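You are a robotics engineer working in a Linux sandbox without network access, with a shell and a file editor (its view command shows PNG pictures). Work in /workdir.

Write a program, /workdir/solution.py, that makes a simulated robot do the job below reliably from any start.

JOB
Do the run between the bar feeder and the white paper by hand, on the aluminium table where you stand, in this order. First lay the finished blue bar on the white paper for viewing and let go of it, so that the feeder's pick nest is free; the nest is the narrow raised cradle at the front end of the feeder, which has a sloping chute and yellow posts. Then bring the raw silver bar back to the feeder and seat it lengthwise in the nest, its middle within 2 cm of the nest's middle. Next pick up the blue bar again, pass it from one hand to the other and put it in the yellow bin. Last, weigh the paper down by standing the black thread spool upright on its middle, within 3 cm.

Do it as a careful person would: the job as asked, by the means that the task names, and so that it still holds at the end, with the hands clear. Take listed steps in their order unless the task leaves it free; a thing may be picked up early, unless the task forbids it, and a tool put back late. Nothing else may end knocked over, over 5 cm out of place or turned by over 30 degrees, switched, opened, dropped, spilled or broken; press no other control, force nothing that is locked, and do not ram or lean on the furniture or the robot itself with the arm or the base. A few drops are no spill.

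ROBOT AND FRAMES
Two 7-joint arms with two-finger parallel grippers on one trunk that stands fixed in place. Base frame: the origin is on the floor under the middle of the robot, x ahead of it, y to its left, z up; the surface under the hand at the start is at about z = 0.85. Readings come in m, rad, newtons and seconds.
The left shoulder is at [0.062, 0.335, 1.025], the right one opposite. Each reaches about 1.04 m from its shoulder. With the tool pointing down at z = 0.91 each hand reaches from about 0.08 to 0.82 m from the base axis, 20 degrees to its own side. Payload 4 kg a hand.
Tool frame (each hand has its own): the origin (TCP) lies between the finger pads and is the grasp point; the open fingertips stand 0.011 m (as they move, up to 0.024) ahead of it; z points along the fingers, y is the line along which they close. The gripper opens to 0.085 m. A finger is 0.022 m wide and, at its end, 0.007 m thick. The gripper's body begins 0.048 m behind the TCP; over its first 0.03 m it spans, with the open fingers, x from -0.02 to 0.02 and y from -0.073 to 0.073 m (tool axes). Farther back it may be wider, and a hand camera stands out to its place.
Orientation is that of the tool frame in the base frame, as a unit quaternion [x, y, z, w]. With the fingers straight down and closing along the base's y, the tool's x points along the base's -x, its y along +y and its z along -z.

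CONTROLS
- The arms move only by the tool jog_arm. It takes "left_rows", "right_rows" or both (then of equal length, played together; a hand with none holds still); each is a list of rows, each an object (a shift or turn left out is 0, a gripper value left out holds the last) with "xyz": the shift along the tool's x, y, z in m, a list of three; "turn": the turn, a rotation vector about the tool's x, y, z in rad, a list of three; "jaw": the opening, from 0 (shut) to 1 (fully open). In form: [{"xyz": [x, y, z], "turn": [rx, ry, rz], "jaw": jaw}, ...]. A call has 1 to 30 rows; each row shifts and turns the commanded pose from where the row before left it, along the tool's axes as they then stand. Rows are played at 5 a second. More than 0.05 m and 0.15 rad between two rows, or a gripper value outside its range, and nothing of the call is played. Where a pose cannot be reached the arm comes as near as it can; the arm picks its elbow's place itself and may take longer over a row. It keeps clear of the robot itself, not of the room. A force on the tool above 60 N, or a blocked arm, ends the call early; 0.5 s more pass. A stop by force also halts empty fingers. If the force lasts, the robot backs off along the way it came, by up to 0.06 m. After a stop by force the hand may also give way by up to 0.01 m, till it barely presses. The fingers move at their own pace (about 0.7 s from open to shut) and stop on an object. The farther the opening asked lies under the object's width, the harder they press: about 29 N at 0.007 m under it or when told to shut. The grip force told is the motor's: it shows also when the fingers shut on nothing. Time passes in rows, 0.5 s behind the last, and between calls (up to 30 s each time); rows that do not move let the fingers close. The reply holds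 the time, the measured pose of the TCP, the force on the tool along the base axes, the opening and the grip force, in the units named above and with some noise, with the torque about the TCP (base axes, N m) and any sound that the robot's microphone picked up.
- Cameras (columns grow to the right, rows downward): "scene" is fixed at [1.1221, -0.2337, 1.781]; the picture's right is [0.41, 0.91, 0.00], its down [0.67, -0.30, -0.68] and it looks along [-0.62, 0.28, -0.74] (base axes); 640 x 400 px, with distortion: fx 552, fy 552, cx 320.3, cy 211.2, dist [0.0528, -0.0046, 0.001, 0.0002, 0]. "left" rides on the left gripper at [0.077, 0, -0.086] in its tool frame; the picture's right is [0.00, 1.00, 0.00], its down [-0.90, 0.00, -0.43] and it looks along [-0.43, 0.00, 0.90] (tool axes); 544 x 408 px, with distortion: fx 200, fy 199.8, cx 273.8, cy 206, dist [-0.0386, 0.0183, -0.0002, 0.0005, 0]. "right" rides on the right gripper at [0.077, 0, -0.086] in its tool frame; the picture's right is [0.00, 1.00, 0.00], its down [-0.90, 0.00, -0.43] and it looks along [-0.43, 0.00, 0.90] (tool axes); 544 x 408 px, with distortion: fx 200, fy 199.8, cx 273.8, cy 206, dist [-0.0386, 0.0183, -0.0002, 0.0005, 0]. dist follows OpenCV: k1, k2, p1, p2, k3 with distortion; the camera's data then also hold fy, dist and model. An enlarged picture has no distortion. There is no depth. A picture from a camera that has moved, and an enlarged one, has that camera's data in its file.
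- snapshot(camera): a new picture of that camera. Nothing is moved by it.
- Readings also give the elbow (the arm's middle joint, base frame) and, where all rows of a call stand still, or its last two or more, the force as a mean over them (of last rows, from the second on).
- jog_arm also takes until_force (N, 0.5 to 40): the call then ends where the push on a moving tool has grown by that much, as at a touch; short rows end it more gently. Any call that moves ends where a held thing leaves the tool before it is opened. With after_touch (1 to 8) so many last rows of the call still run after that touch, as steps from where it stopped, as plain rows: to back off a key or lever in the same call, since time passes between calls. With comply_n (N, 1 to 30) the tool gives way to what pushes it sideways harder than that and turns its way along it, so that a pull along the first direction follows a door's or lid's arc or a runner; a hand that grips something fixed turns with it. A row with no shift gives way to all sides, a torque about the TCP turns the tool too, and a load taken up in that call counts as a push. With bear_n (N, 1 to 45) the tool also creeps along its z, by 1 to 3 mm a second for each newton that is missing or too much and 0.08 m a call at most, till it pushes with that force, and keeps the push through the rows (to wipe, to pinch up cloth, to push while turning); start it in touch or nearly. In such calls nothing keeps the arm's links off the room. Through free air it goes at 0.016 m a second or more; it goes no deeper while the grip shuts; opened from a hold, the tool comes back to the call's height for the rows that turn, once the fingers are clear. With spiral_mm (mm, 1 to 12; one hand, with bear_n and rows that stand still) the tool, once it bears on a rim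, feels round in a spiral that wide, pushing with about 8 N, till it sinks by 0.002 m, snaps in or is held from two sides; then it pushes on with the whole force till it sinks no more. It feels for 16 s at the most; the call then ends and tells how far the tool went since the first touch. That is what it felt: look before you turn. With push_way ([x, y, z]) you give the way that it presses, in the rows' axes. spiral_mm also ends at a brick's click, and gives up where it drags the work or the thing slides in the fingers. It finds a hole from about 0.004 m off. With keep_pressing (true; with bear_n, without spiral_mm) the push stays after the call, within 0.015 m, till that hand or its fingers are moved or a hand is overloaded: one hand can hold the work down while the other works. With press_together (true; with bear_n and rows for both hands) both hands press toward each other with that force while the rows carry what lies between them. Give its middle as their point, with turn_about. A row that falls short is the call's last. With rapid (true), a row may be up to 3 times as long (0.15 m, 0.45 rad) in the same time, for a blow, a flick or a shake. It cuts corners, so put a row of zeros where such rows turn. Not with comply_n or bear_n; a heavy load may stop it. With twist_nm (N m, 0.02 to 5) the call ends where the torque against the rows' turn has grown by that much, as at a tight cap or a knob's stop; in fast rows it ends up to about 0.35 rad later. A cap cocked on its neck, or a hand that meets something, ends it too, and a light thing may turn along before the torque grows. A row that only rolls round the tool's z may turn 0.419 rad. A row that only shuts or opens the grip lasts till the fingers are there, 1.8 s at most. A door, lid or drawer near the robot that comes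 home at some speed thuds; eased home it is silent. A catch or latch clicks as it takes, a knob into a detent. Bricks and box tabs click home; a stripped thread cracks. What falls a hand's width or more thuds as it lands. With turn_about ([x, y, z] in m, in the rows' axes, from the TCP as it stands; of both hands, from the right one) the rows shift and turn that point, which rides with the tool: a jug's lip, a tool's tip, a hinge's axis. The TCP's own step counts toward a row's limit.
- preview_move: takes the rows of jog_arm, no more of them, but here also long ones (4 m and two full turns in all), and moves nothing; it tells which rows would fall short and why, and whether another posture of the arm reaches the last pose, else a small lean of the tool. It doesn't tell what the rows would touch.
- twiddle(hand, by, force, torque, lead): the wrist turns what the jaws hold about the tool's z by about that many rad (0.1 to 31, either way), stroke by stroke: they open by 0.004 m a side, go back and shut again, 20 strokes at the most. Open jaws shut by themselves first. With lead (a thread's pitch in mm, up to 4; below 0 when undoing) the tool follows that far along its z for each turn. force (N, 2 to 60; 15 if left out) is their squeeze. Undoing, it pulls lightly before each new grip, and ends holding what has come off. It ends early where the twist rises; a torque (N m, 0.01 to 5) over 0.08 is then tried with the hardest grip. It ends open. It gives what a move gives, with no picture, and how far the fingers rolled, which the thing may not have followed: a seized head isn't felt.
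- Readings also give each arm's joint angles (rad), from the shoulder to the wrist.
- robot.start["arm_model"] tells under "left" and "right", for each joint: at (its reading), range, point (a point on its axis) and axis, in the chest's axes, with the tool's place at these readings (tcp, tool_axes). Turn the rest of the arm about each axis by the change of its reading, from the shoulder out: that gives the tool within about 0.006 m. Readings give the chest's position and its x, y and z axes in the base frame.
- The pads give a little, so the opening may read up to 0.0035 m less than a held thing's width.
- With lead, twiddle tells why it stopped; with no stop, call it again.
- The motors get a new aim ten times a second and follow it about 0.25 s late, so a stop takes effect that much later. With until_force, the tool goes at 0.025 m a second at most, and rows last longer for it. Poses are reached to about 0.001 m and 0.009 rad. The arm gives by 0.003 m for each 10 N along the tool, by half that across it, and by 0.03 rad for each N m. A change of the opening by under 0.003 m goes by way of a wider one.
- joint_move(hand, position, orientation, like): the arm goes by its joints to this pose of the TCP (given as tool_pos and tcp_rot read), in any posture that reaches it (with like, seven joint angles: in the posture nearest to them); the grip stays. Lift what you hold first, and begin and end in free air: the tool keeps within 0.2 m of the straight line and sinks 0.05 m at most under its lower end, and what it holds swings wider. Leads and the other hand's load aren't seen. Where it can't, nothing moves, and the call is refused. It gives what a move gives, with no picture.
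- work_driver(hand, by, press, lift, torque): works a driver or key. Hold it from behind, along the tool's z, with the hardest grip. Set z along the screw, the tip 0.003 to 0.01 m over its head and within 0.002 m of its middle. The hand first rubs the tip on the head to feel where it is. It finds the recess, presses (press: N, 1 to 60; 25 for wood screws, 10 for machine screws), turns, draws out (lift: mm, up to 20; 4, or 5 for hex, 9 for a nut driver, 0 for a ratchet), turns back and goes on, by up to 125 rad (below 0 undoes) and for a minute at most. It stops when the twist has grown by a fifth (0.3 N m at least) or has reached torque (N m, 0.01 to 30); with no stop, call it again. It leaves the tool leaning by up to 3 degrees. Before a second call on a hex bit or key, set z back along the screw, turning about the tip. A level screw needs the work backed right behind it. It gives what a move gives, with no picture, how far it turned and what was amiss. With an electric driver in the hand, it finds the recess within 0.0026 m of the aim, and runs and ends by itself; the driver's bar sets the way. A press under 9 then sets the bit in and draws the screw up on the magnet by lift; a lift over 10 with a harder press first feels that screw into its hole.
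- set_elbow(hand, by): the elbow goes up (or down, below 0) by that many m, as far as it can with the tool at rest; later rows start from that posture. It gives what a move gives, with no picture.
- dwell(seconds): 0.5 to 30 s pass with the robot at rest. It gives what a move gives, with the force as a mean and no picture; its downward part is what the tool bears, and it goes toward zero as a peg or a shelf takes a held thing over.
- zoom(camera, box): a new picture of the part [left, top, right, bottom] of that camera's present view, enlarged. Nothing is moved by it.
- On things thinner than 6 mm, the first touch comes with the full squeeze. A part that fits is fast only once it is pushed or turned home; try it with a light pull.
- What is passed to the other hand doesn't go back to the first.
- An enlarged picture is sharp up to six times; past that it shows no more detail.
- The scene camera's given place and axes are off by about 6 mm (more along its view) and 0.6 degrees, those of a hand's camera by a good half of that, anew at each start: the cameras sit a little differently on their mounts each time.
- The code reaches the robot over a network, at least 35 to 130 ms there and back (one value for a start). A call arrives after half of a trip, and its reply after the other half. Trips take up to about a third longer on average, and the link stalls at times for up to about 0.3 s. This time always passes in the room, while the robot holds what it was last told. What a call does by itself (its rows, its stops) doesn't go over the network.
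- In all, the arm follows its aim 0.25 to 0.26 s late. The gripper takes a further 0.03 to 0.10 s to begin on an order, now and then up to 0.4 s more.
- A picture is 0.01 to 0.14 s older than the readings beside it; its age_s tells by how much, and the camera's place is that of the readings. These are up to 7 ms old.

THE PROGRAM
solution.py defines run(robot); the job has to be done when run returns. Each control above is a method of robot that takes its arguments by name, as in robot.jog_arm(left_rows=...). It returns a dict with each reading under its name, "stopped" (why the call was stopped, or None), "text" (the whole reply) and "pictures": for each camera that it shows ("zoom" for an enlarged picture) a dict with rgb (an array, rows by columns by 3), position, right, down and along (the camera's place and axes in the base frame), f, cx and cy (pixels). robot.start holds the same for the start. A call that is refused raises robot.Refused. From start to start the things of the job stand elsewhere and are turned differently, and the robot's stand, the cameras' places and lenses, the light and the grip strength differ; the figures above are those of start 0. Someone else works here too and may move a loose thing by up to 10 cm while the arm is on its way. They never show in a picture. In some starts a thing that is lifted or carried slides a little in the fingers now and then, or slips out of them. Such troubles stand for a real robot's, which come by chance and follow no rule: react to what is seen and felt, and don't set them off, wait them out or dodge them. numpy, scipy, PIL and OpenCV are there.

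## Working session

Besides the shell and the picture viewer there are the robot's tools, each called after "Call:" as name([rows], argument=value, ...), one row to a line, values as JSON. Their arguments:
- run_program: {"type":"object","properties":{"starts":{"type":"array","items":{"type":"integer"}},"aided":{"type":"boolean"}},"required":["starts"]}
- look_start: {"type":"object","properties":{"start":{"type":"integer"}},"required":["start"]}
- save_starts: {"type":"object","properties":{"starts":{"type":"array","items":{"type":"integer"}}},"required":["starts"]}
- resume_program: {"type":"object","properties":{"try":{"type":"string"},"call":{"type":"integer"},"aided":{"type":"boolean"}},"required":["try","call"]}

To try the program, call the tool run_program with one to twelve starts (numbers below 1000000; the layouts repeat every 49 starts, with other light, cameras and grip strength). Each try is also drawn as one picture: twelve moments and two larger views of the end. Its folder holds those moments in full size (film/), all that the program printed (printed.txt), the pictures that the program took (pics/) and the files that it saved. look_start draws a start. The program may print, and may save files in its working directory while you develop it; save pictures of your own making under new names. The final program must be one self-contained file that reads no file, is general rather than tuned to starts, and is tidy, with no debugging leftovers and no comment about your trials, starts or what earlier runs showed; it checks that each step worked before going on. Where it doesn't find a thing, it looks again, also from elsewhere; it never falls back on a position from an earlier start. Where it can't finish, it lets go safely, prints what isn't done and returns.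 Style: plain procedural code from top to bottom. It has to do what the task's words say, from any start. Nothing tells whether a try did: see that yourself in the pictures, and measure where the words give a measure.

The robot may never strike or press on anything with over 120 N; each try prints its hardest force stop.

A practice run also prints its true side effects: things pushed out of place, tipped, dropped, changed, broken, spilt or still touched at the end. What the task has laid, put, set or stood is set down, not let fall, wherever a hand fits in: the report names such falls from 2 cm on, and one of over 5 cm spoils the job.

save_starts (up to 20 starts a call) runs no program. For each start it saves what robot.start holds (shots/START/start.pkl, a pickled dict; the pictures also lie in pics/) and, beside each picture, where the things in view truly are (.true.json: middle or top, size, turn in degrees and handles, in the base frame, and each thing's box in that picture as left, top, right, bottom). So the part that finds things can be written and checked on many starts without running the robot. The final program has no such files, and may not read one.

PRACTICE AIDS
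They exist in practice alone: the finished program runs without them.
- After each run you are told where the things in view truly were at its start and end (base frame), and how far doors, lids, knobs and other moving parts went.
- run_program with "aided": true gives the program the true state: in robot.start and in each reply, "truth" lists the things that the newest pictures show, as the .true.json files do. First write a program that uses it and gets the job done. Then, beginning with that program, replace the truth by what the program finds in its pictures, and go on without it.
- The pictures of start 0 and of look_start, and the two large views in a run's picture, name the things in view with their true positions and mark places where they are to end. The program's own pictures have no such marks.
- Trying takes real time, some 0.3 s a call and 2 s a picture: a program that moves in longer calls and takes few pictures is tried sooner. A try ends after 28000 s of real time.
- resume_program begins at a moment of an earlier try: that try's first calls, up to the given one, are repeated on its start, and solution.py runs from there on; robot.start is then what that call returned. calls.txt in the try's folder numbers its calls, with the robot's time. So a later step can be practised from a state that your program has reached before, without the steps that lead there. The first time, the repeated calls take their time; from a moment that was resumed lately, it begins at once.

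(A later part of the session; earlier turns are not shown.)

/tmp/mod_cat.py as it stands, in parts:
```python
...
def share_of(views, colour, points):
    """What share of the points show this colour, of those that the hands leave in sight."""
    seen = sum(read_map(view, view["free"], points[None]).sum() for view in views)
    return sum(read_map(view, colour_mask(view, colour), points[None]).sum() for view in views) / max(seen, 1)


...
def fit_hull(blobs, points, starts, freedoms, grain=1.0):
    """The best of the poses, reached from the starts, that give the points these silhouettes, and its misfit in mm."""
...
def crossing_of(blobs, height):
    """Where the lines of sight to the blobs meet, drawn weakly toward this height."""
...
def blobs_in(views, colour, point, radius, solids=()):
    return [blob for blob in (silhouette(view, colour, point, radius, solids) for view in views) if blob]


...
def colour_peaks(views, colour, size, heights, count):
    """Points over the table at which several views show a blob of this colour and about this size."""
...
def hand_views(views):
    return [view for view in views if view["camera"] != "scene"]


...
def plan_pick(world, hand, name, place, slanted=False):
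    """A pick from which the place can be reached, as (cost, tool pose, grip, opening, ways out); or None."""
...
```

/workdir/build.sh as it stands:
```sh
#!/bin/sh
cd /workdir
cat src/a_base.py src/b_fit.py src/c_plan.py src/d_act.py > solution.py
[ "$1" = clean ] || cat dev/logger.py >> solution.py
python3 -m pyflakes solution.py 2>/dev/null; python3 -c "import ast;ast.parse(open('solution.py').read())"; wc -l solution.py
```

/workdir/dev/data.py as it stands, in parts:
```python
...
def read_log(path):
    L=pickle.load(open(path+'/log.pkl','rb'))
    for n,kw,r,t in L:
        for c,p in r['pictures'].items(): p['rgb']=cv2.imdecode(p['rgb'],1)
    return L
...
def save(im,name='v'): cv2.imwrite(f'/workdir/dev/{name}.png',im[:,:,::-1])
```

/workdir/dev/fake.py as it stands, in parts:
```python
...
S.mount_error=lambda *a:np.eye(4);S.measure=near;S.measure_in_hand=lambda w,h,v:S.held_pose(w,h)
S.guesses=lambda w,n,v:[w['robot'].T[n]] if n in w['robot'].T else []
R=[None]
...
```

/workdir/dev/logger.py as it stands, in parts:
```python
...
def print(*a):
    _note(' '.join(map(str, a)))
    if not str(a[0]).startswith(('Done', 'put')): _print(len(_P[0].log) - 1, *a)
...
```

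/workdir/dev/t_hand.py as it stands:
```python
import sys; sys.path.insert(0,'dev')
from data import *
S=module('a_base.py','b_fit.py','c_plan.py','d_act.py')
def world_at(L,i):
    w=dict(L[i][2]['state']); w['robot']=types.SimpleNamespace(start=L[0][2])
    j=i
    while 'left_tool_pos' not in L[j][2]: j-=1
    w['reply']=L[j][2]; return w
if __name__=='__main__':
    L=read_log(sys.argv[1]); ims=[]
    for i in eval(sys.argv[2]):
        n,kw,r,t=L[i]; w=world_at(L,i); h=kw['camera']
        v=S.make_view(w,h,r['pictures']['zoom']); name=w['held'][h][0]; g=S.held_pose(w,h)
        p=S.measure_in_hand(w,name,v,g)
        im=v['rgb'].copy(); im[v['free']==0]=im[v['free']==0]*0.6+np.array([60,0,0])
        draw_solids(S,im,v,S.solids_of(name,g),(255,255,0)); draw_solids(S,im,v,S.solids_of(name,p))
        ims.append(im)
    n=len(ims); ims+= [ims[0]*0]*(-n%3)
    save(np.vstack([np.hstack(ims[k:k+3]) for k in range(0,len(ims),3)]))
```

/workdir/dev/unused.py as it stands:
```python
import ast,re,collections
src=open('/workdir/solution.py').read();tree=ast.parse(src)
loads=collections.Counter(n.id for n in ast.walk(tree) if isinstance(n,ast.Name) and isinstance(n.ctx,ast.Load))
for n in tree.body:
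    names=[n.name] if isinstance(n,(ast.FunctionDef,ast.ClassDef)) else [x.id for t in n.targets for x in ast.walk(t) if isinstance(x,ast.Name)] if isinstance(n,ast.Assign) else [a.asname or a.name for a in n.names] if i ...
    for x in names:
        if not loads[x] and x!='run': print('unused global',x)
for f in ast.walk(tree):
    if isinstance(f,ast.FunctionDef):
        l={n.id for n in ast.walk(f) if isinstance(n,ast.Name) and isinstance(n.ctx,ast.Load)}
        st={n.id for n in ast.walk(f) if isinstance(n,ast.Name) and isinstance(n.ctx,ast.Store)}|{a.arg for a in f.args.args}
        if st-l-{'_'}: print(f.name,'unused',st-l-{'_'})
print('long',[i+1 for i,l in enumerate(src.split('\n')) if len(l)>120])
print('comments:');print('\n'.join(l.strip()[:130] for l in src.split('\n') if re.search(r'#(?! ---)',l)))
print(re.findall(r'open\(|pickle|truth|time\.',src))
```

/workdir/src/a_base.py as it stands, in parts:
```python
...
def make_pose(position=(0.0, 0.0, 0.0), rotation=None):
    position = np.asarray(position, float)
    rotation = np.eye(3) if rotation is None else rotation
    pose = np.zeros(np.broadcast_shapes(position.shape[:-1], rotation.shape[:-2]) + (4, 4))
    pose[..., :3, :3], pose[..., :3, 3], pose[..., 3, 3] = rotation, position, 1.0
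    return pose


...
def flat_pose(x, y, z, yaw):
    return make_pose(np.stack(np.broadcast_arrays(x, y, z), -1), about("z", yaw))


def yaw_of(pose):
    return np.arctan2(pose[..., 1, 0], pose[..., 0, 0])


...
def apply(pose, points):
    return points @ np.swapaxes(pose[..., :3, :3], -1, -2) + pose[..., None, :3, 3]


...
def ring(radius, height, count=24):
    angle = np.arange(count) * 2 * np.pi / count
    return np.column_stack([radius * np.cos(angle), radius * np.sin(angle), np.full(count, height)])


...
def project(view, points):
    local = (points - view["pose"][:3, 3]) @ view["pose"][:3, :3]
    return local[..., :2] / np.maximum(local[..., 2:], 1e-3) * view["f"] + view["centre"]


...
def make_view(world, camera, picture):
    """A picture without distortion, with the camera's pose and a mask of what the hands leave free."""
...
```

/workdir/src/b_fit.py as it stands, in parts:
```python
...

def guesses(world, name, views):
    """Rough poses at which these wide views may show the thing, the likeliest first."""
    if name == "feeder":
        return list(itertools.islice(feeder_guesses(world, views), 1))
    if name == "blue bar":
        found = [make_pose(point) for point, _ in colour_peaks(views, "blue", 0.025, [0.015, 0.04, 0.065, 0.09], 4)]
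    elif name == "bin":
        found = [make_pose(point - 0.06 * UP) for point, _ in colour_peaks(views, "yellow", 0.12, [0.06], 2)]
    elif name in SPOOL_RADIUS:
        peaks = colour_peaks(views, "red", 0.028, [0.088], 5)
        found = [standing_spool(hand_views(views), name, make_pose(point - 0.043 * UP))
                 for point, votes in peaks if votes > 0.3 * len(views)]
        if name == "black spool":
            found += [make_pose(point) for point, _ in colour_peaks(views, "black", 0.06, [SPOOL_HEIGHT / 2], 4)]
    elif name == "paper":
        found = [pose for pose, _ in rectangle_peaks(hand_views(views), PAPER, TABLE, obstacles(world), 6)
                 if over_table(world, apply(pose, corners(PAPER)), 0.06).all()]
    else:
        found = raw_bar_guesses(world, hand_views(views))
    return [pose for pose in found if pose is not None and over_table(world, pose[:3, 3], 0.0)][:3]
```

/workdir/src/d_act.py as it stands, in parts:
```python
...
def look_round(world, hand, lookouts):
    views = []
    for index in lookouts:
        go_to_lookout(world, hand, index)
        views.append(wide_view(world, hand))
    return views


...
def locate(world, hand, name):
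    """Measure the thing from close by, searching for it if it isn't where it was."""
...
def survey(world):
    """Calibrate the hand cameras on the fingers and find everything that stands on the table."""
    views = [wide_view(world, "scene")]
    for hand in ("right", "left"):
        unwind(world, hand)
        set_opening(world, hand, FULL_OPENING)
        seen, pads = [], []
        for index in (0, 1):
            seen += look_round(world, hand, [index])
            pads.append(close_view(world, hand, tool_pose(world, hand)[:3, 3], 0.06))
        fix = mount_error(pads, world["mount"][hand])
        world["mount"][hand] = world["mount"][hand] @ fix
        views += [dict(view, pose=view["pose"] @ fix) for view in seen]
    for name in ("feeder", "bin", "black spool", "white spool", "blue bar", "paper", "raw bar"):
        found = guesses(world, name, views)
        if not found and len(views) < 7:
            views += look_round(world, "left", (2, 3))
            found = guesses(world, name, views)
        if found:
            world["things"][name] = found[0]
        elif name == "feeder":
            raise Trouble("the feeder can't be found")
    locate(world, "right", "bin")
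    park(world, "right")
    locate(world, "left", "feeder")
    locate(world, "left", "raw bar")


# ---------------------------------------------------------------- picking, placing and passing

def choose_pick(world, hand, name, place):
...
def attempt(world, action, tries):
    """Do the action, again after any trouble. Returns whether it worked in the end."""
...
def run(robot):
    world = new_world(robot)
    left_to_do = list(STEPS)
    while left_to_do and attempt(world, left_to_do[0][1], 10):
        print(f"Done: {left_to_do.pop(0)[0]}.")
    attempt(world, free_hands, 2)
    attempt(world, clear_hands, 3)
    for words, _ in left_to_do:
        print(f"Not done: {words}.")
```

View /workdir/runs/021_start75/film.png

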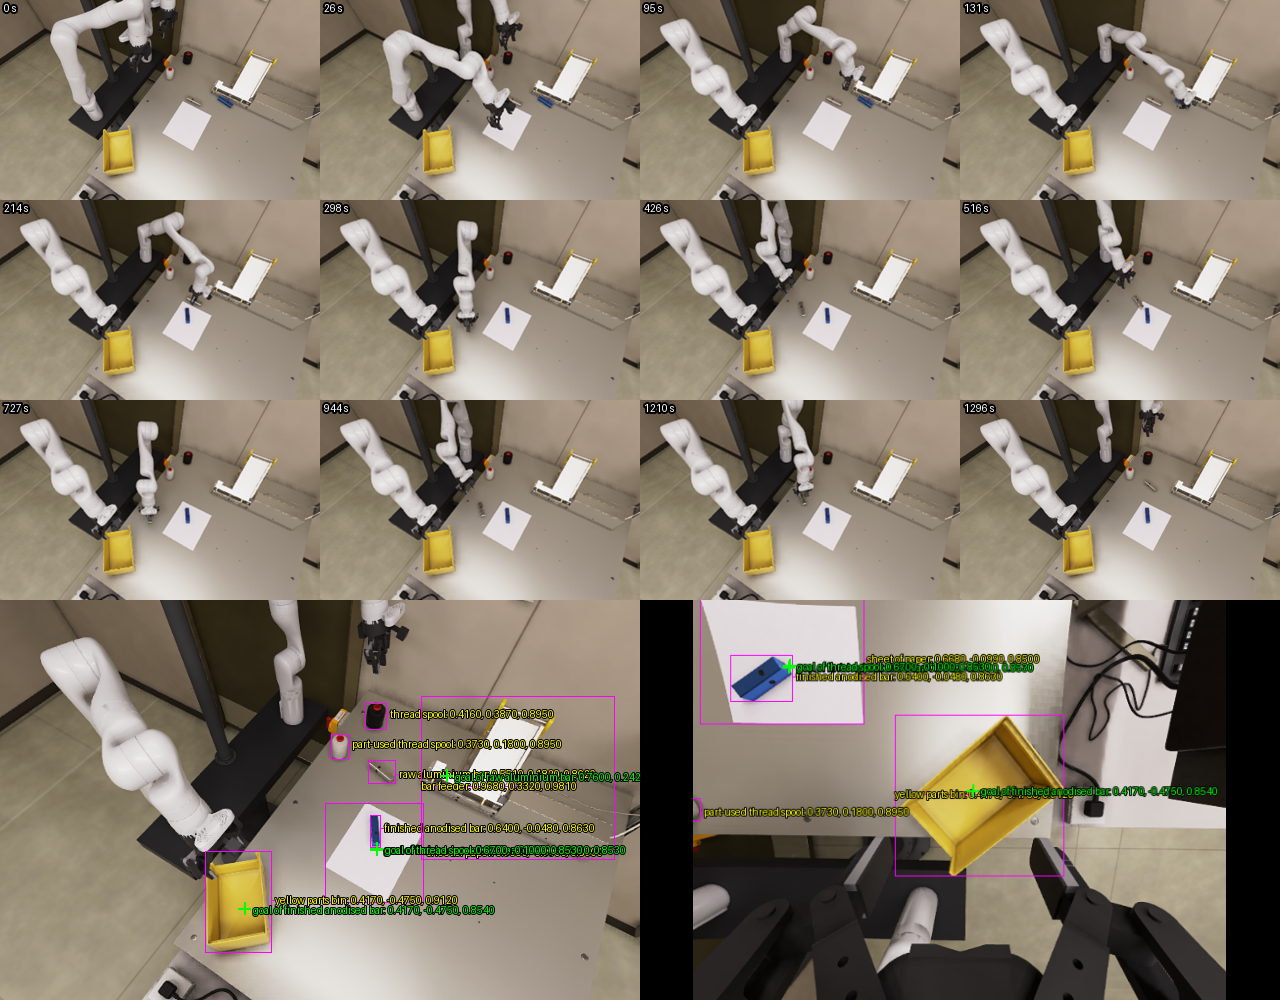

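```bash
cd /workdir && cat > dev/t_75.py <<'EOF'
import sys;sys.path.insert(0,'/workdir/dev')
from t_hand import *
np.set_printoptions(precision=3,suppress=True,linewidth=200)
L=read_log('/workdir/runs/021_start75')
for i in (19,65):
    w=world_at(L,i)
    for n,P in w['things'].items(): print(i,n,P[:3,3],'yaw %.1f'%np.degrees(S.yaw_of(P)),P[2,2].round(2))
p=S.plan_pick(w,'left','raw bar','nest');print(p and p[0])
EOF
OMP_NUM_THREADS=1 python3 dev/t_75.py; sed -n '8,16p' runs/021_start75/events.txt | cut -c1-140; grep -h "mount" runs/0[12]*/events.txt | awk '{$1="";print}' | tr -d '[]' | awk '{print $2,$3,$4}' | python3 -c "
import sys,numpy as np
a=np.array([l.split() for l in sys.stdin],float);print(len(a),a.std(0),np.sort(np.abs(a).max(1))[-6:])"
```

```text
19 feeder [0.764 0.238 0.926] yaw 0.3 1.0
19 bin [ 0.434 -0.536  0.85 ] yaw 0.0 1.0
19 black spool [0.794 0.214 0.895] yaw 0.0 1.0
19 white spool [0.376 0.18  0.895] yaw 0.0 1.0
19 blue bar [0.788 0.19  0.865] yaw 0.0 1.0
19 paper [ 0.67 -0.1   0.85] yaw 0.0 1.0
19 raw bar [0.632 0.078 0.862] yaw 1.0 1.0
65 feeder [0.761 0.237 0.926] yaw 0.4 1.0
65 bin [ 0.417 -0.474  0.85 ] yaw 130.5 1.0
65 black spool [0.794 0.214 0.895] yaw 0.0 1.0
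65 white spool [0.376 0.18  0.895] yaw 0.0 1.0
65 paper [ 0.67 -0.1   0.85] yaw -0.1 1.0
65 raw bar [0.629 0.076 0.862] yaw 0.3 1.0
65 blue bar [ 0.64  -0.048  0.862] yaw -58.8 1.0
None
34 measure paper x2 [ 0.67  -0.098  0.85 ] sc 0.61
40 measure blue bar x3 [0.816 0.182 0.862] sc 0.70
40 pick blue bar by left for paper: p-22 a40.0 h13.4 op 52 in [0. 0. 1.] out [-0.4 -0.6  0.7]
43 measure blue bar x1 [0.815 0.181 0.862] sc 0.58
50 in hand blue bar [0.801 0.149 0.881] sc 0.46 moved [  2. -11.] -8 deg
53 in hand blue bar [ 0.639 -0.049  0.909] sc 0.45 moved [0. 0.] -1 deg
57 STOP row 9 (left hand) touch
57 put blue bar paper True -0.3 [-0.7, 0.1, 0.2]
60 measure blue bar x1 [ 0.64  -0.048  0.862] sc 0.67
106 [1.78005569 2.06057195 3.7843154 ] [ 7.8  8.1  8.1  8.2  8.8 10.7]
```

```bash
cd /workdir && cat > dev/t_75.py <<'EOF'
import sys;sys.path.insert(0,'/workdir/dev')
from t_hand import *
np.set_printoptions(precision=3,suppress=True,linewidth=200)
def survey_views(L):
    end=[i for i,x in enumerate(L) if 'survey/locate' in x[3]][0]
    final=world_at(L,end);vs=[]
    for i,(n,kw,r,t) in enumerate(L[:end]):
        if n=='snapshot':
            w=world_at(L,i);w['mount']=final['mount'];vs.append(S.make_view(w,kw['camera'],r['pictures'][kw['camera']]))
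    return final,vs
if __name__=='__main__':
    L=read_log('/workdir/runs/021_start75');w,vs=survey_views(L);ims=[]
    for point,votes in S.colour_peaks(vs,'red',.028,[.088],5):
        g=S.make_pose(point-.043*S.UP);hv=S.hand_views(vs)
        blobs=S.blobs_in(hv,'red',point,.025)
        if not blobs: print(point,votes,'no blobs');continue
        pts=np.vstack([S.ring(.0136,.045),S.ring(.0136,.039)])
        pose,mis=S.fit_hull(blobs,pts,[S.flat_pose(*S.crossing_of(blobs,.938)[:2],.895,0.)],[0,1])
        print(point,'votes %.2f'%votes,len(vs),len(blobs),pose[:3,3],'misfit %.1f lim %.1f'%(mis,1+3/blobs[0]['scale']*1e3),'black %.2f'%S.share_of(hv,'black',S.apply(pose,S.ring(.021,.036))))
    for v in vs:
        c=S.project(v,np.array([.416,.387,.938]));im=cv2.getRectSubPix(v['rgb'],(60,60),tuple(map(float,c)));f=cv2.getRectSubPix(v['free'].astype(np.float32),(60,60),tuple(map(float,c)))
        im=im.copy();im[f<.5]//=2;ims.append(cv2.resize(im,(200,200),interpolation=cv2.INTER_NEAREST));print(v['camera'],c)
    save(np.hstack(ims))
EOF
OMP_NUM_THREADS=1 python3 dev/t_75.py
```

```text
[0.374 0.178 0.938] votes 2.89 5 2 [0.376 0.18  0.895] misfit 1.8 lim 10.3 black 0.00
[0.416 0.394 0.938] 0.9347301125526428 no blobs
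[0.314 0.16  0.938] votes 0.88 5 1 [0.315 0.157 0.895] misfit 12.5 lim 10.4 black 0.67
[0.284 0.244 0.938] 0.6921662092208862 no blobs
[0.308 0.322 0.938] votes 0.66 5 1 [0.313 0.32  0.895] misfit 8.7 lim 7.5 black 0.47
scene [376.296 108.626]
right [-93.758 255.27 ]
right [-125.781  417.405]
left [168.656 257.171]
left [186.867 433.048]
```

View /workdir/dev/v.png

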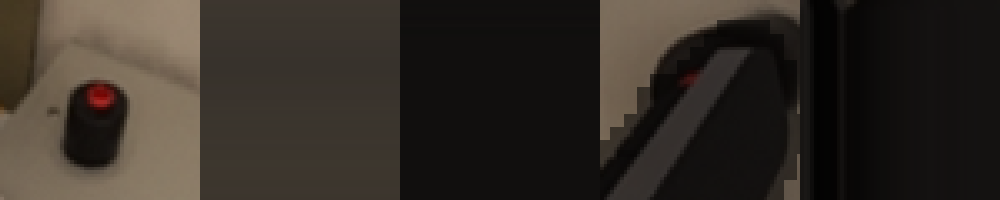

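```bash
cd /workdir && python3 - <<'EOF'
p='src/b_fit.py';s=open(p).read()
old='''def guesses(world, name, views):
    """Rough poses at which these wide views may show the thing, the likeliest first."""'''
new='''def guesses(world, name, views, standing=False):
    """Rough poses at which these wide views may show the thing, the likeliest first.

    Any dark blob may be the black spool on its side, unless only a standing one is asked for.
    """'''
assert old in s;s=s.replace(old,new)
old='''for point, votes in peaks if votes > 0.3 * len(views)]
        if name == "black spool":'''
new='''for point, votes in peaks if votes > min(0.3 * len(views), 1.5)]
        if name == "black spool" and not standing:'''
assert old in s;s=s.replace(old,new)
open(p,'w').write(s)
p='src/d_act.py';s=open(p).read()
old='''        found = guesses(world, name, views)
        if not found and len(views) < 7:
            views += look_round(world, "left", (2, 3))
            found = guesses(world, name, views)
'''
new='''        found = guesses(world, name, views, standing=True)
        if not found and len(views) < 7:
            views += look_round(world, "left", (2, 3))
            found = guesses(world, name, views, standing=True)
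'''
assert old in s;s=s.replace(old,new)
old='''    locate(world, "left", "raw bar")

'''
new='''    locate(world, "left", "raw bar")
    if "black spool" not in world["things"]:
        locate(world, "left", "black spool")

'''
assert old in s;s=s.replace(old,new)
s=s.replace("attempt(world, left_to_do[0][1], 10)","attempt(world, left_to_do[0][1], 15)")
open(p,'w').write(s)
EOF
sed -i 's/S.guesses=lambda w,n,v:/S.guesses=lambda w,n,v,**k:/' dev/fake.py
cat > dev/t_sv.py <<'EOF'
from t_75 import *
import re
for f in sorted(glob.glob('/workdir/runs/01[016]_*/log.pkl')+glob.glob('/workdir/runs/021_*/log.pkl'))[int(sys.argv[1])::2]:
    d=f[:-8];L=read_log(d)
    try: w,vs=survey_views(L)
    except Exception as e: print(d,'skip',e);continue
    ev=open(d+'/events.txt').read();out=[]
    first=[r['state']['things']['black spool'] for n,kw,r,t in L if r['state'] and 'black spool' in r['state']['measured']]
    g=S.guesses(w,'black spool',vs,standing=True);gw=S.guesses(w,'white spool',vs,standing=True)
    e=None if not(g and first) else np.linalg.norm((g[0]-first[0])[:2,3])*1e3
    rel=(gw[0]-w['things']['feeder'])[:2,3] if gw else None
    bad=len(g)!=1 or len(gw)!=1 or e is None or e>12 or len(vs)!=5 or not(-.5<rel[0]<-.2 and -.08<rel[1]<0)
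    print(d.split('/')[-1],len(vs),'black',len(g),e and round(e),'white',len(gw),rel,'<<' if bad else 'ok',flush=True)
EOF
cd dev; export OMP_NUM_THREADS=1; (timeout 560 python3 t_sv.py 0 > f1.txt 2>&1 & timeout 560 python3 t_sv.py 1 > f2.txt 2>&1 ; wait) ; cat f1.txt f2.txt | grep -c "ok$"; cat f1.txt f2.txt | grep -v "ok$" | cut -c1-200
```

```text
37
010_start15 7 black 1 3 white 1 [-0.399 -0.055] <<
021_start64 7 black 1 3 white 1 [-0.4   -0.057] <<
010_start20 5 black 1 79 white 1 [-0.321 -0.059] <<
011_start36 7 black 1 1 white 1 [-0.366 -0.057] <<
016_start36 7 black 1 1 white 1 [-0.366 -0.056] <<
021_start57 5 black 0 None white 1 [-0.431 -0.056] <<
021_start75 5 black 0 None white 1 [-0.387 -0.058] <<
```

```bash
cd /workdir && ./build.sh clean && python3 dev/unused.py | head -1 && ./build.sh && rm -rf dev/src_bak_022 && cp -r src dev/src_bak_022
```

```text
1695 solution.py
long []
1766 solution.py
```

Call:
run_program(starts=[75,57,56,58,60,63,69,71,72,73,74,76])

```text
start 75: the program ran to its end; ended at 747 s after 261 calls; force stops 0; side effects: none; picture: runs/022_start75/film.png
truly, at the start (base frame, m): finished anodised bar middle [0.815, 0.181, 0.862], turned 79.0 degrees; sheet of paper middle [0.668, -0.098, 0.85]; raw aluminium bar middle [0.629, 0.076, 0.862], turned -90.0 degrees; bar feeder middle [0.968, 0.332, 0.981], turned -90.0 degrees; done bin top [0.417, -0.475, 0.854], turned -139.0 degrees; thread spool middle [0.416, 0.387, 0.895], turned -153.0 degrees; part-used thread spool middle [0.373, 0.18, 0.895], turned -90.0 degrees
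truly, at the end (base frame, m): finished anodised bar middle [0.413, -0.479, 0.866], turned -138.0 degrees; sheet of paper middle [0.664, -0.095, 0.85]; raw aluminium bar middle [0.769, 0.237, 0.926], turned -90.0 degrees; bar feeder middle [0.968, 0.332, 0.981], turned -90.0 degrees; done bin top [0.417, -0.475, 0.854], turned -139.0 degrees; thread spool middle [0.665, -0.095, 0.895], turned 129.0 degrees; yellow parts bin middle [0.417, -0.475, 0.912], turned -139.0 degrees; part-used thread spool middle [0.373, 0.18, 0.895], turned -90.0 degrees
truly, parts that move: feeder ram slides from 0 (shut) to 124 (open) mm: 0 at the start, 0 to 0 on the way, 0 at the end; main switch turns from 0 (shut) to 90 (open) degrees: 90 at the start, 90 to 90 on the way, 90 at the end
99 Trouble: the blue bar slipped out of the left hand.
117 Trouble: the blue bar slipped out of the left hand.
141 Trouble: the blue bar slipped out of the left hand.
176 Trouble: the blue bar slipped out of the right hand.
200 Trouble: the blue bar slipped out of the right hand.
209 Trouble: the blue bar has been moved.
real 1578 s, calls 262, robot time 747

start 57: the program ran to its end; ended at 628 s after 235 calls; force stops 0; side effects: none; picture: runs/022_start57/film.png
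truly, at the start (base frame, m): finished anodised bar middle [0.746, 0.179, 0.862], turned 95.0 degrees; sheet of paper middle [0.668, -0.098, 0.85]; raw aluminium bar middle [0.541, 0.107, 0.862], turned -90.0 degrees; bar feeder middle [0.968, 0.332, 0.981], turned -90.0 degrees; done bin top [0.418, -0.322, 0.854], turned -151.0 degrees; thread spool middle [0.506, 0.325, 0.895], turned 40.0 degrees; part-used thread spool middle [0.33, 0.18, 0.895], turned -90.0 degrees; yellow parts bin middle [0.418, -0.322, 0.912], turned -151.0 degrees
truly, at the end (base frame, m): finished anodised bar middle [0.427, -0.318, 0.866], turned 169.0 degrees; sheet of paper middle [0.669, -0.1, 0.85]; raw aluminium bar middle [0.768, 0.237, 0.926], turned -90.0 degrees; bar feeder middle [0.968, 0.332, 0.981], turned -90.0 degrees; done bin top [0.418, -0.322, 0.854], turned -151.0 degrees; thread spool middle [0.668, -0.1, 0.896], turned -92.0 degrees; yellow parts bin middle [0.418, -0.322, 0.912], turned -151.0 degrees; part-used thread spool middle [0.33, 0.18, 0.895], turned -90.0 degrees
truly, parts that move: feeder ram slides from 0 (shut) to 124 (open) mm: 0 at the start, 0 to 0 on the way, 0 at the end; main switch turns from 0 (shut) to 90 (open) degrees: 90 at the start, 90 to 90 on the way, 90 at the end
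50 Trouble: the blue bar slipped out of the left hand.
68 Trouble: the blue bar slipped out of the left hand.
88 Trouble: the blue bar slipped out of the left hand.
198 Trouble: the black spool slipped out of the left hand.
real 1300 s, calls 236, robot time 628

start 56: the program ran to its end; ended at 407 s after 145 calls; force stops 0; side effects: none; picture: runs/022_start56/film.png
truly, at the start (base frame, m): finished anodised bar middle [0.746, 0.137, 0.863], turned -90.0 degrees; sheet of paper middle [0.668, -0.051, 0.85]; raw aluminium bar middle [0.432, 0.13, 0.862], turned -90.0 degrees; bar feeder middle [0.968, 0.382, 0.981], turned -90.0 degrees; done bin top [0.592, -0.327, 0.854], turned 13.0 degrees; thread spool middle [0.604, 0.255, 0.895], turned -104.0 degrees; part-used thread spool middle [0.346, 0.23, 0.895], turned -90.0 degrees
truly, at the end (base frame, m): finished anodised bar middle [0.603, -0.324, 0.866], turned -127.0 degrees; sheet of paper middle [0.667, -0.05, 0.85]; raw aluminium bar middle [0.768, 0.287, 0.926], turned -90.0 degrees; bar feeder middle [0.968, 0.382, 0.981], turned -90.0 degrees; done bin top [0.592, -0.327, 0.854], turned 13.0 degrees; thread spool middle [0.666, -0.05, 0.895], turned -111.0 degrees; part-used thread spool middle [0.346, 0.23, 0.895], turned -90.0 degrees; yellow parts bin middle [0.592, -0.327, 0.912], turned 13.0 degrees; computer plug middle [0.38, -0.7, 0.838], turned -90.0 degrees
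truly, parts that move: feeder ram slides from 0 (shut) to 124 (open) mm: 0 at the start, 0 to 0 on the way, 0 at the end; main switch turns from 0 (shut) to 90 (open) degrees: 90 at the start, 90 to 90 on the way, 90 at the end
real 961 s, calls 146, robot time 407

start 58: the program ran to its end; ended at 412 s after 158 calls; force stops 0; side effects: none; picture: runs/022_start58/film.png
truly, at the start (base frame, m): finished anodised bar middle [0.712, 0.152, 0.862], turned 144.0 degrees; sheet of paper middle [0.668, -0.098, 0.85]; raw aluminium bar middle [0.389, 0.045, 0.862], turned -90.0 degrees; bar feeder middle [0.968, 0.332, 0.981], turned -90.0 degrees; done bin top [0.518, -0.508, 0.854], turned -170.0 degrees; thread spool middle [0.405, 0.452, 0.895], turned -103.0 degrees; part-used thread spool middle [0.358, 0.18, 0.895], turned -90.0 degrees
truly, at the end (base frame, m): finished anodised bar middle [0.53, -0.503, 0.866], turned -17.0 degrees; sheet of paper middle [0.67, -0.099, 0.85]; raw aluminium bar middle [0.768, 0.237, 0.926], turned -90.0 degrees; bar feeder middle [0.968, 0.332, 0.981], turned -90.0 degrees; done bin top [0.518, -0.508, 0.854], turned -170.0 degrees; thread spool middle [0.668, -0.097, 0.895], turned 93.0 degrees; yellow parts bin middle [0.518, -0.508, 0.912], turned -170.0 degrees; part-used thread spool middle [0.358, 0.18, 0.895], turned -90.0 degrees
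truly, parts that move: feeder ram slides from 0 (shut) to 124 (open) mm: 0 at the start, 0 to 0 on the way, 0 at the end; main switch turns from 0 (shut) to 90 (open) degrees: 90 at the start, 90 to 90 on the way, 90 at the end
real 1047 s, calls 159, robot time 412

start 60: the program ran to its end; ended at 518 s after 203 calls; force stops 0; side effects: none; picture: runs/022_start60/film.png
truly, at the start (base frame, m): finished anodised bar middle [0.805, 0.09, 0.862], turned -172.0 degrees; sheet of paper middle [0.668, -0.098, 0.85]; raw aluminium bar middle [0.512, 0.156, 0.862], turned -90.0 degrees; bar feeder middle [0.968, 0.332, 0.981], turned -90.0 degrees; done bin top [0.638, -0.515, 0.854], turned 155.0 degrees; thread spool middle [0.495, 0.265, 0.895], turned -175.0 degrees; part-used thread spool middle [0.385, 0.18, 0.895], turned -90.0 degrees
truly, at the end (base frame, m): finished anodised bar middle [0.637, -0.517, 0.866], turned -148.0 degrees; sheet of paper middle [0.67, -0.098, 0.85]; raw aluminium bar middle [0.764, 0.237, 0.926], turned -90.0 degrees; bar feeder middle [0.968, 0.332, 0.981], turned -90.0 degrees; done bin top [0.638, -0.515, 0.854], turned 155.0 degrees; thread spool middle [0.671, -0.097, 0.895], turned 78.0 degrees; part-used thread spool middle [0.385, 0.18, 0.895], turned -90.0 degrees; yellow parts bin middle [0.638, -0.515, 0.912], turned 155.0 degrees
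truly, parts that move: feeder ram slides from 0 (shut) to 124 (open) mm: 0 at the start, 0 to 0 on the way, 0 at the end; main switch turns from 0 (shut) to 90 (open) degrees: 90 at the start, 90 to 90 on the way, 90 at the end; escape key slides from 0 (shut) to 3 (open) mm: -0 at the start, -0 to -0 on the way, -0 at the end; f-one key slides from 0 (shut) to 3 (open) mm: -0 at the start, -0 to -0 on the way, -0 at the end; f-five key slides from 0 (shut) to 3 (open) mm: -0 at the start, -0 to -0 on the way, -0 at the end
76 Trouble: the fingers didn't get the raw bar free.
98 Trouble: the raw bar slipped out of the left hand.
145 Trouble: the blue bar has slid in the fingers.
real 1193 s, calls 204, robot time 518

start 63: the program ran to its end; ended at 451 s after 192 calls; force stops 0; side effects: none; picture: runs/022_start63/film.png
truly, at the start (base frame, m): finished anodised bar middle [0.723, 0.186, 0.862], turned 10.0 degrees; sheet of paper middle [0.668, -0.048, 0.85]; raw aluminium bar middle [0.485, 0.075, 0.862], turned -90.0 degrees; bar feeder middle [0.968, 0.382, 0.981], turned -90.0 degrees; done bin top [0.54, -0.43, 0.854], turned -155.0 degrees; thread spool middle [0.651, 0.349, 0.895], turned 90.0 degrees; part-used thread spool middle [0.389, 0.23, 0.895], turned -90.0 degrees
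truly, at the end (base frame, m): finished anodised bar middle [0.54, -0.433, 0.866], turned 74.0 degrees; sheet of paper middle [0.668, -0.046, 0.85]; raw aluminium bar middle [0.77, 0.287, 0.926], turned -90.0 degrees; bar feeder middle [0.968, 0.382, 0.981], turned -90.0 degrees; done bin top [0.54, -0.43, 0.854], turned -155.0 degrees; thread spool middle [0.676, -0.044, 0.895], turned 93.0 degrees; part-used thread spool middle [0.389, 0.23, 0.895], turned -90.0 degrees; yellow parts bin middle [0.54, -0.43, 0.912], turned -155.0 degrees; computer plug middle [0.38, -0.7, 0.838], turned -90.0 degrees
truly, parts that move: feeder ram slides from 0 (shut) to 124 (open) mm: 0 at the start, 0 to 0 on the way, 0 at the end
50 Trouble: the blue bar slipped out of the left hand.
100 Trouble: the raw bar slipped out of the left hand.
real 1088 s, calls 193, robot time 451

start 69: the program ran to its end; ended at 495 s after 191 calls; force stops 0; side effects: none; picture: runs/022_start69/film.png
truly, at the start (base frame, m): finished anodised bar middle [0.787, 0.128, 0.862], turned -51.0 degrees; sheet of paper middle [0.668, -0.098, 0.85]; raw aluminium bar middle [0.635, 0.069, 0.862], turned -90.0 degrees; bar feeder middle [0.968, 0.332, 0.981], turned -90.0 degrees; done bin top [0.431, -0.26, 0.854], turned 161.0 degrees; thread spool middle [0.535, 0.297, 0.895], turned 37.0 degrees; part-used thread spool middle [0.44, 0.18, 0.895], turned -90.0 degrees; yellow parts bin middle [0.431, -0.26, 0.912], turned 161.0 degrees
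truly, at the end (base frame, m): finished anodised bar middle [0.419, -0.255, 0.866], turned -58.0 degrees; sheet of paper middle [0.668, -0.098, 0.85]; raw aluminium bar middle [0.765, 0.237, 0.926], turned -90.0 degrees; bar feeder middle [0.968, 0.332, 0.981], turned -90.0 degrees; done bin top [0.431, -0.26, 0.854], turned 161.0 degrees; thread spool middle [0.671, -0.086, 0.895], turned -75.0 degrees; part-used thread spool middle [0.44, 0.18, 0.895], turned -90.0 degrees; yellow parts bin middle [0.431, -0.26, 0.912], turned 161.0 degrees; computer plug middle [0.38, -0.75, 0.838], turned -90.0 degrees
truly, parts that move: feeder ram slides from 0 (shut) to 124 (open) mm: 0 at the start, 0 to 0 on the way, 0 at the end
136 Trouble: the black spool slipped out of the left hand.
155 Trouble: the black spool slipped out of the left hand.
real 1166 s, calls 192, robot time 495

start 71: the program ran to its end; ended at 413 s after 156 calls; force stops 0; side effects: none; picture: runs/022_start71/film.png
truly, at the start (base frame, m): finished anodised bar middle [0.783, 0.25, 0.935], turned -135.0 degrees; sheet of paper middle [0.668, -0.098, 0.85]; raw aluminium bar middle [0.47, 0.095, 0.862], turned -90.0 degrees; bar feeder middle [0.968, 0.332, 0.981], turned -90.0 degrees; done bin top [0.534, -0.377, 0.854], turned -115.0 degrees; thread spool middle [0.461, 0.369, 0.895], turned 147.0 degrees; part-used thread spool middle [0.42, 0.21, 0.895], turned -90.0 degrees
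truly, at the end (base frame, m): finished anodised bar middle [0.538, -0.363, 0.866], turned -126.0 degrees; sheet of paper middle [0.667, -0.102, 0.85]; raw aluminium bar middle [0.763, 0.237, 0.926], turned -90.0 degrees; bar feeder middle [0.968, 0.332, 0.981], turned -90.0 degrees; done bin top [0.534, -0.377, 0.854], turned -115.0 degrees; thread spool middle [0.673, -0.092, 0.895], turned -4.0 degrees; part-used thread spool middle [0.42, 0.21, 0.895], turned -90.0 degrees; yellow parts bin middle [0.534, -0.377, 0.912], turned -115.0 degrees
truly, parts that move: feeder ram slides from 0 (shut) to 124 (open) mm: 0 at the start, 0 to 0 on the way, 0 at the end
real 990 s, calls 157, robot time 412

start 72: the program ran to its end; ended at 363 s after 138 calls; force stops 0; side effects: none; picture: runs/022_start72/film.png
truly, at the start (base frame, m): finished anodised bar middle [0.811, 0.16, 0.862], turned 57.0 degrees; sheet of paper middle [0.668, -0.098, 0.85]; raw aluminium bar middle [0.587, 0.06, 0.862], turned -90.0 degrees; bar feeder middle [0.968, 0.332, 0.981], turned -90.0 degrees; done bin top [0.406, -0.343, 0.854], turned -32.0 degrees; thread spool middle [0.568, 0.203, 0.895], turned -31.0 degrees; part-used thread spool middle [0.38, 0.18, 0.895], turned -90.0 degrees; yellow parts bin middle [0.406, -0.343, 0.912], turned -32.0 degrees
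truly, at the end (base frame, m): finished anodised bar middle [0.417, -0.348, 0.866], turned 92.0 degrees; sheet of paper middle [0.664, -0.097, 0.85]; raw aluminium bar middle [0.769, 0.237, 0.926], turned -90.0 degrees; bar feeder middle [0.968, 0.332, 0.981], turned -90.0 degrees; done bin top [0.406, -0.343, 0.854], turned -32.0 degrees; thread spool middle [0.671, -0.083, 0.895], turned -148.0 degrees; yellow parts bin middle [0.406, -0.343, 0.912], turned -32.0 degrees; part-used thread spool middle [0.38, 0.18, 0.895], turned -90.0 degrees
truly, parts that move: feeder ram slides from 0 (shut) to 124 (open) mm: 0 at the start, 0 to 0 on the way, 0 at the end
real 889 s, calls 139, robot time 363

start 73: the program ran to its end; ended at 364 s after 152 calls; force stops 0; side effects: none; picture: runs/022_start73/film.png
truly, at the start (base frame, m): finished anodised bar middle [0.892, 0.26, 0.862], turned -167.0 degrees; sheet of paper middle [0.818, 0.052, 0.85]; raw aluminium bar middle [0.587, 0.15, 0.862], turned -90.0 degrees; bar feeder middle [1.118, 0.482, 0.981], turned -90.0 degrees; done bin top [0.588, -0.386, 0.854], turned -88.0 degrees; thread spool middle [0.81, 0.511, 0.895], turned -149.0 degrees
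truly, at the end (base frame, m): finished anodised bar middle [0.589, -0.387, 0.866], turned 62.0 degrees; sheet of paper middle [0.819, 0.052, 0.85]; raw aluminium bar middle [0.918, 0.387, 0.926], turned -90.0 degrees; bar feeder middle [1.118, 0.482, 0.981], turned -90.0 degrees; done bin top [0.588, -0.386, 0.854], turned -88.0 degrees; thread spool middle [0.817, 0.053, 0.895], turned -170.0 degrees; part-used thread spool middle [0.57, 0.362, 0.895], turned -90.0 degrees; yellow parts bin middle [0.588, -0.386, 0.912], turned -88.0 degrees; computer plug middle [0.53, -0.6, 0.838], turned -90.0 degrees
truly, parts that move: feeder ram slides from 0 (shut) to 124 (open) mm: 0 at the start, 0 to 0 on the way, 0 at the end; main switch turns from 0 (shut) to 90 (open) degrees: 90 at the start, 90 to 90 on the way, 90 at the end; escape key slides from 0 (shut) to 3 (open) mm: -0 at the start, -0 to -0 on the way, -0 at the end
real 875 s, calls 153, robot time 364

start 74: the program ran to its end; ended at 412 s after 171 calls; force stops 0; side effects: none; picture: runs/022_start74/film.png
truly, at the start (base frame, m): finished anodised bar middle [0.777, 0.136, 0.862], turned -59.0 degrees; sheet of paper middle [0.668, -0.098, 0.85]; raw aluminium bar middle [0.456, 0.107, 0.862], turned -90.0 degrees; bar feeder middle [0.968, 0.332, 0.981], turned -90.0 degrees; done bin top [0.457, -0.403, 0.854], turned -117.0 degrees; thread spool middle [0.495, 0.29, 0.895], turned 68.0 degrees; part-used thread spool middle [0.37, 0.18, 0.895], turned -90.0 degrees; yellow parts bin middle [0.457, -0.403, 0.912], turned -117.0 degrees
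truly, at the end (base frame, m): finished anodised bar middle [0.456, -0.404, 0.866], turned 23.0 degrees; sheet of paper middle [0.67, -0.097, 0.85]; raw aluminium bar middle [0.765, 0.237, 0.926], turned -90.0 degrees; bar feeder middle [0.968, 0.332, 0.981], turned -90.0 degrees; done bin top [0.457, -0.403, 0.854], turned -117.0 degrees; thread spool middle [0.669, -0.097, 0.895], turned -23.0 degrees; yellow parts bin middle [0.457, -0.403, 0.912], turned -117.0 degrees; part-used thread spool middle [0.37, 0.18, 0.895], turned -90.0 degrees
truly, parts that move: feeder ram slides from 0 (shut) to 124 (open) mm: 0 at the start, 0 to 0 on the way, 0 at the end; main switch turns from 0 (shut) to 90 (open) degrees: 90 at the start, 90 to 90 on the way, 90 at the end
143 Trouble: the black spool slipped out of the left hand.
real 997 s, calls 172, robot time 412

start 76: the program ran to its end; ended at 410 s after 148 calls; force stops 0; side effects: none; picture: runs/022_start76/film.png
truly, at the start (base frame, m): finished anodised bar middle [0.782, 0.135, 0.862], turned -16.0 degrees; sheet of paper middle [0.668, -0.098, 0.85]; raw aluminium bar middle [0.365, 0.089, 0.862], turned -90.0 degrees; bar feeder middle [0.967, 0.332, 0.981], turned -90.0 degrees; thread spool middle [0.638, 0.247, 0.895], turned -54.0 degrees; part-used thread spool middle [0.371, 0.18, 0.895], turned -90.0 degrees
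truly, at the end (base frame, m): finished anodised bar middle [0.676, -0.545, 0.866], turned 18.0 degrees; sheet of paper middle [0.669, -0.1, 0.85]; raw aluminium bar middle [0.765, 0.237, 0.926], turned -90.0 degrees; bar feeder middle [0.967, 0.332, 0.981], turned -90.0 degrees; done bin top [0.682, -0.533, 0.854], turned 59.0 degrees; thread spool middle [0.668, -0.097, 0.895], turned -113.0 degrees; part-used thread spool middle [0.371, 0.18, 0.895], turned -90.0 degrees; yellow parts bin middle [0.682, -0.533, 0.912], turned 59.0 degrees
truly, parts that move: feeder ram slides from 0 (shut) to 124 (open) mm: 0 at the start, 0 to 0 on the way, 0 at the end; main switch turns from 0 (shut) to 90 (open) degrees: 90 at the start, 90 to 90 on the way, 90 at the end; escape key slides from 0 (shut) to 3 (open) mm: -0 at the start, -0 to -0 on the way, -0 at the end; f-one key slides from 0 (shut) to 3 (open) mm: -0 at the start, -0 to -0 on the way, -0 at the end
real 975 s, calls 149, robot time 410
```

```bash
cd /workdir && ./build.sh clean && python3 dev/unused.py; wc -l solution.py; md5sum solution.py; ls; ls -la src dev | head -80
```

```text
1695 solution.py
long []
comments:
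PINCH = np.array([0.0, 0.0, 0.014])  # where the fingertips hold a bar, in the tool frame
FULL_SPAN = 0.724  # from shoulder to wrist; any more and the elbow may lock straight
# For each thing to be carried: its width, the openings to take and to leave it with, and how far the empty hand
# and the loaded hand draw away from where it rests.
# Feeder parts as (x0, x1, y0, y1, z0, z1) from the middle of a seated bar; x runs along the nest.
# The same for the parts that follow the slope: y runs up the chute, z stands out of it.
# The bin, from the middle of its base; its low front is at +x.
# A hand as an obstacle to the other, in its tool frame.
# For each thing: the ways to look at it, from how far, and how much round it to enlarge.
# Lookouts high over the table as (x, y, lean in degrees): two for the first look round, two more for a search.
if place == "nest":  # the chute's wall, uphill, is met sooner than the lip, downhill
[]
1695 solution.py
b04d7f0b60a53f1c48d562c7c9a1a0cd  solution.py
build.sh
dev
pics
runs
shots
solution.py
src
start0
dev:
total 13840
drwxr-xr-x 5 agent agent    4096 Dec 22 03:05 .
drwxr-xr-x 8 agent agent    4096 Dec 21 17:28 ..
-rw-r--r-- 1 agent agent    2714 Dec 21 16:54 blue.pkl
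-rwxr-xr-x 1 agent agent     166 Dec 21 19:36 build_drop.sh
-rw-r--r-- 1 agent agent     962 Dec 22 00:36 build_resume.py
-rw-r--r-- 1 agent agent    2300 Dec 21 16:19 collect1.py
-rw-r--r-- 1 agent agent     266 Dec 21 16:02 common.py
-rw-r--r-- 1 agent agent    2474 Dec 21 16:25 data.py
-rw-r--r-- 1 agent agent    2934 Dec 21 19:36 dropper.py
-rw-r--r-- 1 agent agent  188768 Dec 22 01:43 elb.npy
-rw-r--r-- 1 agent agent    1118 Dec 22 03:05 f1.txt
-rw-r--r-- 1 agent agent    1126 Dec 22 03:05 f2.txt
-rw-r--r-- 1 agent agent    4702 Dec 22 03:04 fake.py
-rw-r--r-- 1 agent agent     140 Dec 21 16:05 grid.py
-rw-r--r-- 1 agent agent    1284 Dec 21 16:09 lib0.py
-rw-r--r-- 1 agent agent    4200 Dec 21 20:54 logger.py
-rw-r--r-- 1 agent agent 4030111 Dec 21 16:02 m0.png
-rw-r--r-- 1 agent agent 4037947 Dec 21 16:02 m1.png
-rw-r--r-- 1 agent agent 3997581 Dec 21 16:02 m2.png
-rw-r--r-- 1 agent agent    3562 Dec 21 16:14 meas.py
-rw-r--r-- 1 agent agent     972 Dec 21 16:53 mk_blue.py
-rw-r--r-- 1 agent agent     873 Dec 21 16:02 montage.py
-rw-r--r-- 1 agent agent  136100 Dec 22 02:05 moves.pkl
-rw-r--r-- 1 agent agent    1576 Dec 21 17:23 o2.txt
-rw-r--r-- 1 agent agent     826 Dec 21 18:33 pic.py
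-rw-r--r-- 1 agent agent     889 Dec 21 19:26 show.py
-rw-r--r-- 1 agent agent     716 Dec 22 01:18 slider.py
drwxr-xr-x 2 agent agent    4096 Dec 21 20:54 src_bak_010
drwxr-xr-x 2 agent agent    4096 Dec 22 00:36 src_bak_016
drwxr-xr-x 2 agent agent    4096 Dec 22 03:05 src_bak_022
-rw-r--r-- 1 agent agent    1491 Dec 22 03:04 t_75.py
-rw-r--r-- 1 agent agent     676 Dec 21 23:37 t_bin.py
-rw-r--r-- 1 agent agent     794 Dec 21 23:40 t_bins.py
-rw-r--r-- 1 agent agent     842 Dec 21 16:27 t_cal.py
-rw-r--r-- 1 agent agent     705 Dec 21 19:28 t_dark.py
-rw-r--r-- 1 agent agent     890 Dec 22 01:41 t_elb.py
-rw-r--r-- 1 agent agent    2048 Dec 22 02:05 t_elb2.py
-rw-r--r-- 1 agent agent    1306 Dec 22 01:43 t_elb3.py
-rw-r--r-- 1 agent agent    1090 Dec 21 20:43 t_empty.py
-rw-r--r-- 1 agent agent     581 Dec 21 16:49 t_f15.py
-rw-r--r-- 1 agent agent     742 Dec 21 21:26 t_far.py
-rw-r--r-- 1 agent agent    1864 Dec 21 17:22 t_find.py
-rw-r--r-- 1 agent agent     899 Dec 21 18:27 t_hand.py
-rw-r--r-- 1 agent agent    2267 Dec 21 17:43 t_ik.py
-rw-r--r-- 1 agent agent    1425 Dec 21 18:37 t_inhand.py
-rw-r--r-- 1 agent agent    1015 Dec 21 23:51 t_lie.py
-rw-r--r-- 1 agent agent     641 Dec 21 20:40 t_look.py
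-rw-r--r-- 1 agent agent     862 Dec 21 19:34 t_lying.py
-rw-r--r-- 1 agent agent    1070 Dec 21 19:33 t_lying2.py
-rw-r--r-- 1 agent agent    1196 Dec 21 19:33 t_lying3.py
-rw-r--r-- 1 agent agent    1035 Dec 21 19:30 t_moves.py
-rw-r--r-- 1 agent agent    1786 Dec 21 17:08 t_opt.py
-rw-r--r-- 1 agent agent     436 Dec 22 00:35 t_paper.py
-rw-r--r-- 1 agent agent    4174 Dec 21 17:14 t_plan.py
-rw-r--r-- 1 agent agent    1522 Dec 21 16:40 t_raw.py
-rw-r--r-- 1 agent agent     862 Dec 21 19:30 t_slips.py
-rw-r--r-- 1 agent agent     721 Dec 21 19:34 t_spool.py
-rw-r--r-- 1 agent agent     958 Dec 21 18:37 t_survey.py
-rw-r--r-- 1 agent agent     894 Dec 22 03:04 t_sv.py
-rw-r--r-- 1 agent agent     824 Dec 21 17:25 t_v.py
-rw-r--r-- 1 agent agent    2417 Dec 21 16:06 tri.py
-rw-r--r-- 1 agent agent    1144 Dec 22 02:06 unused.py
-rw-r--r-- 1 agent agent   75981 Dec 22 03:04 v.png
-rw-r--r-- 1 agent agent 1447180 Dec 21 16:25 v2.png

src:
total 100
drwxr-xr-x 2 agent agent  4096 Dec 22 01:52 .
drwxr-xr-x 8 agent agent  4096 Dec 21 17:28 ..
-rw-r--r-- 1 agent agent 20450 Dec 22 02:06 a_base.py
-rw-r--r-- 1 agent agent 25282 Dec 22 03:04 b_fit.py
-rw-r--r-- 1 agent agent 16830 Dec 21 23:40 c_plan.py
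-rw-r--r-- 1 agent agent 21756 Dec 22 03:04 d_act.py
```

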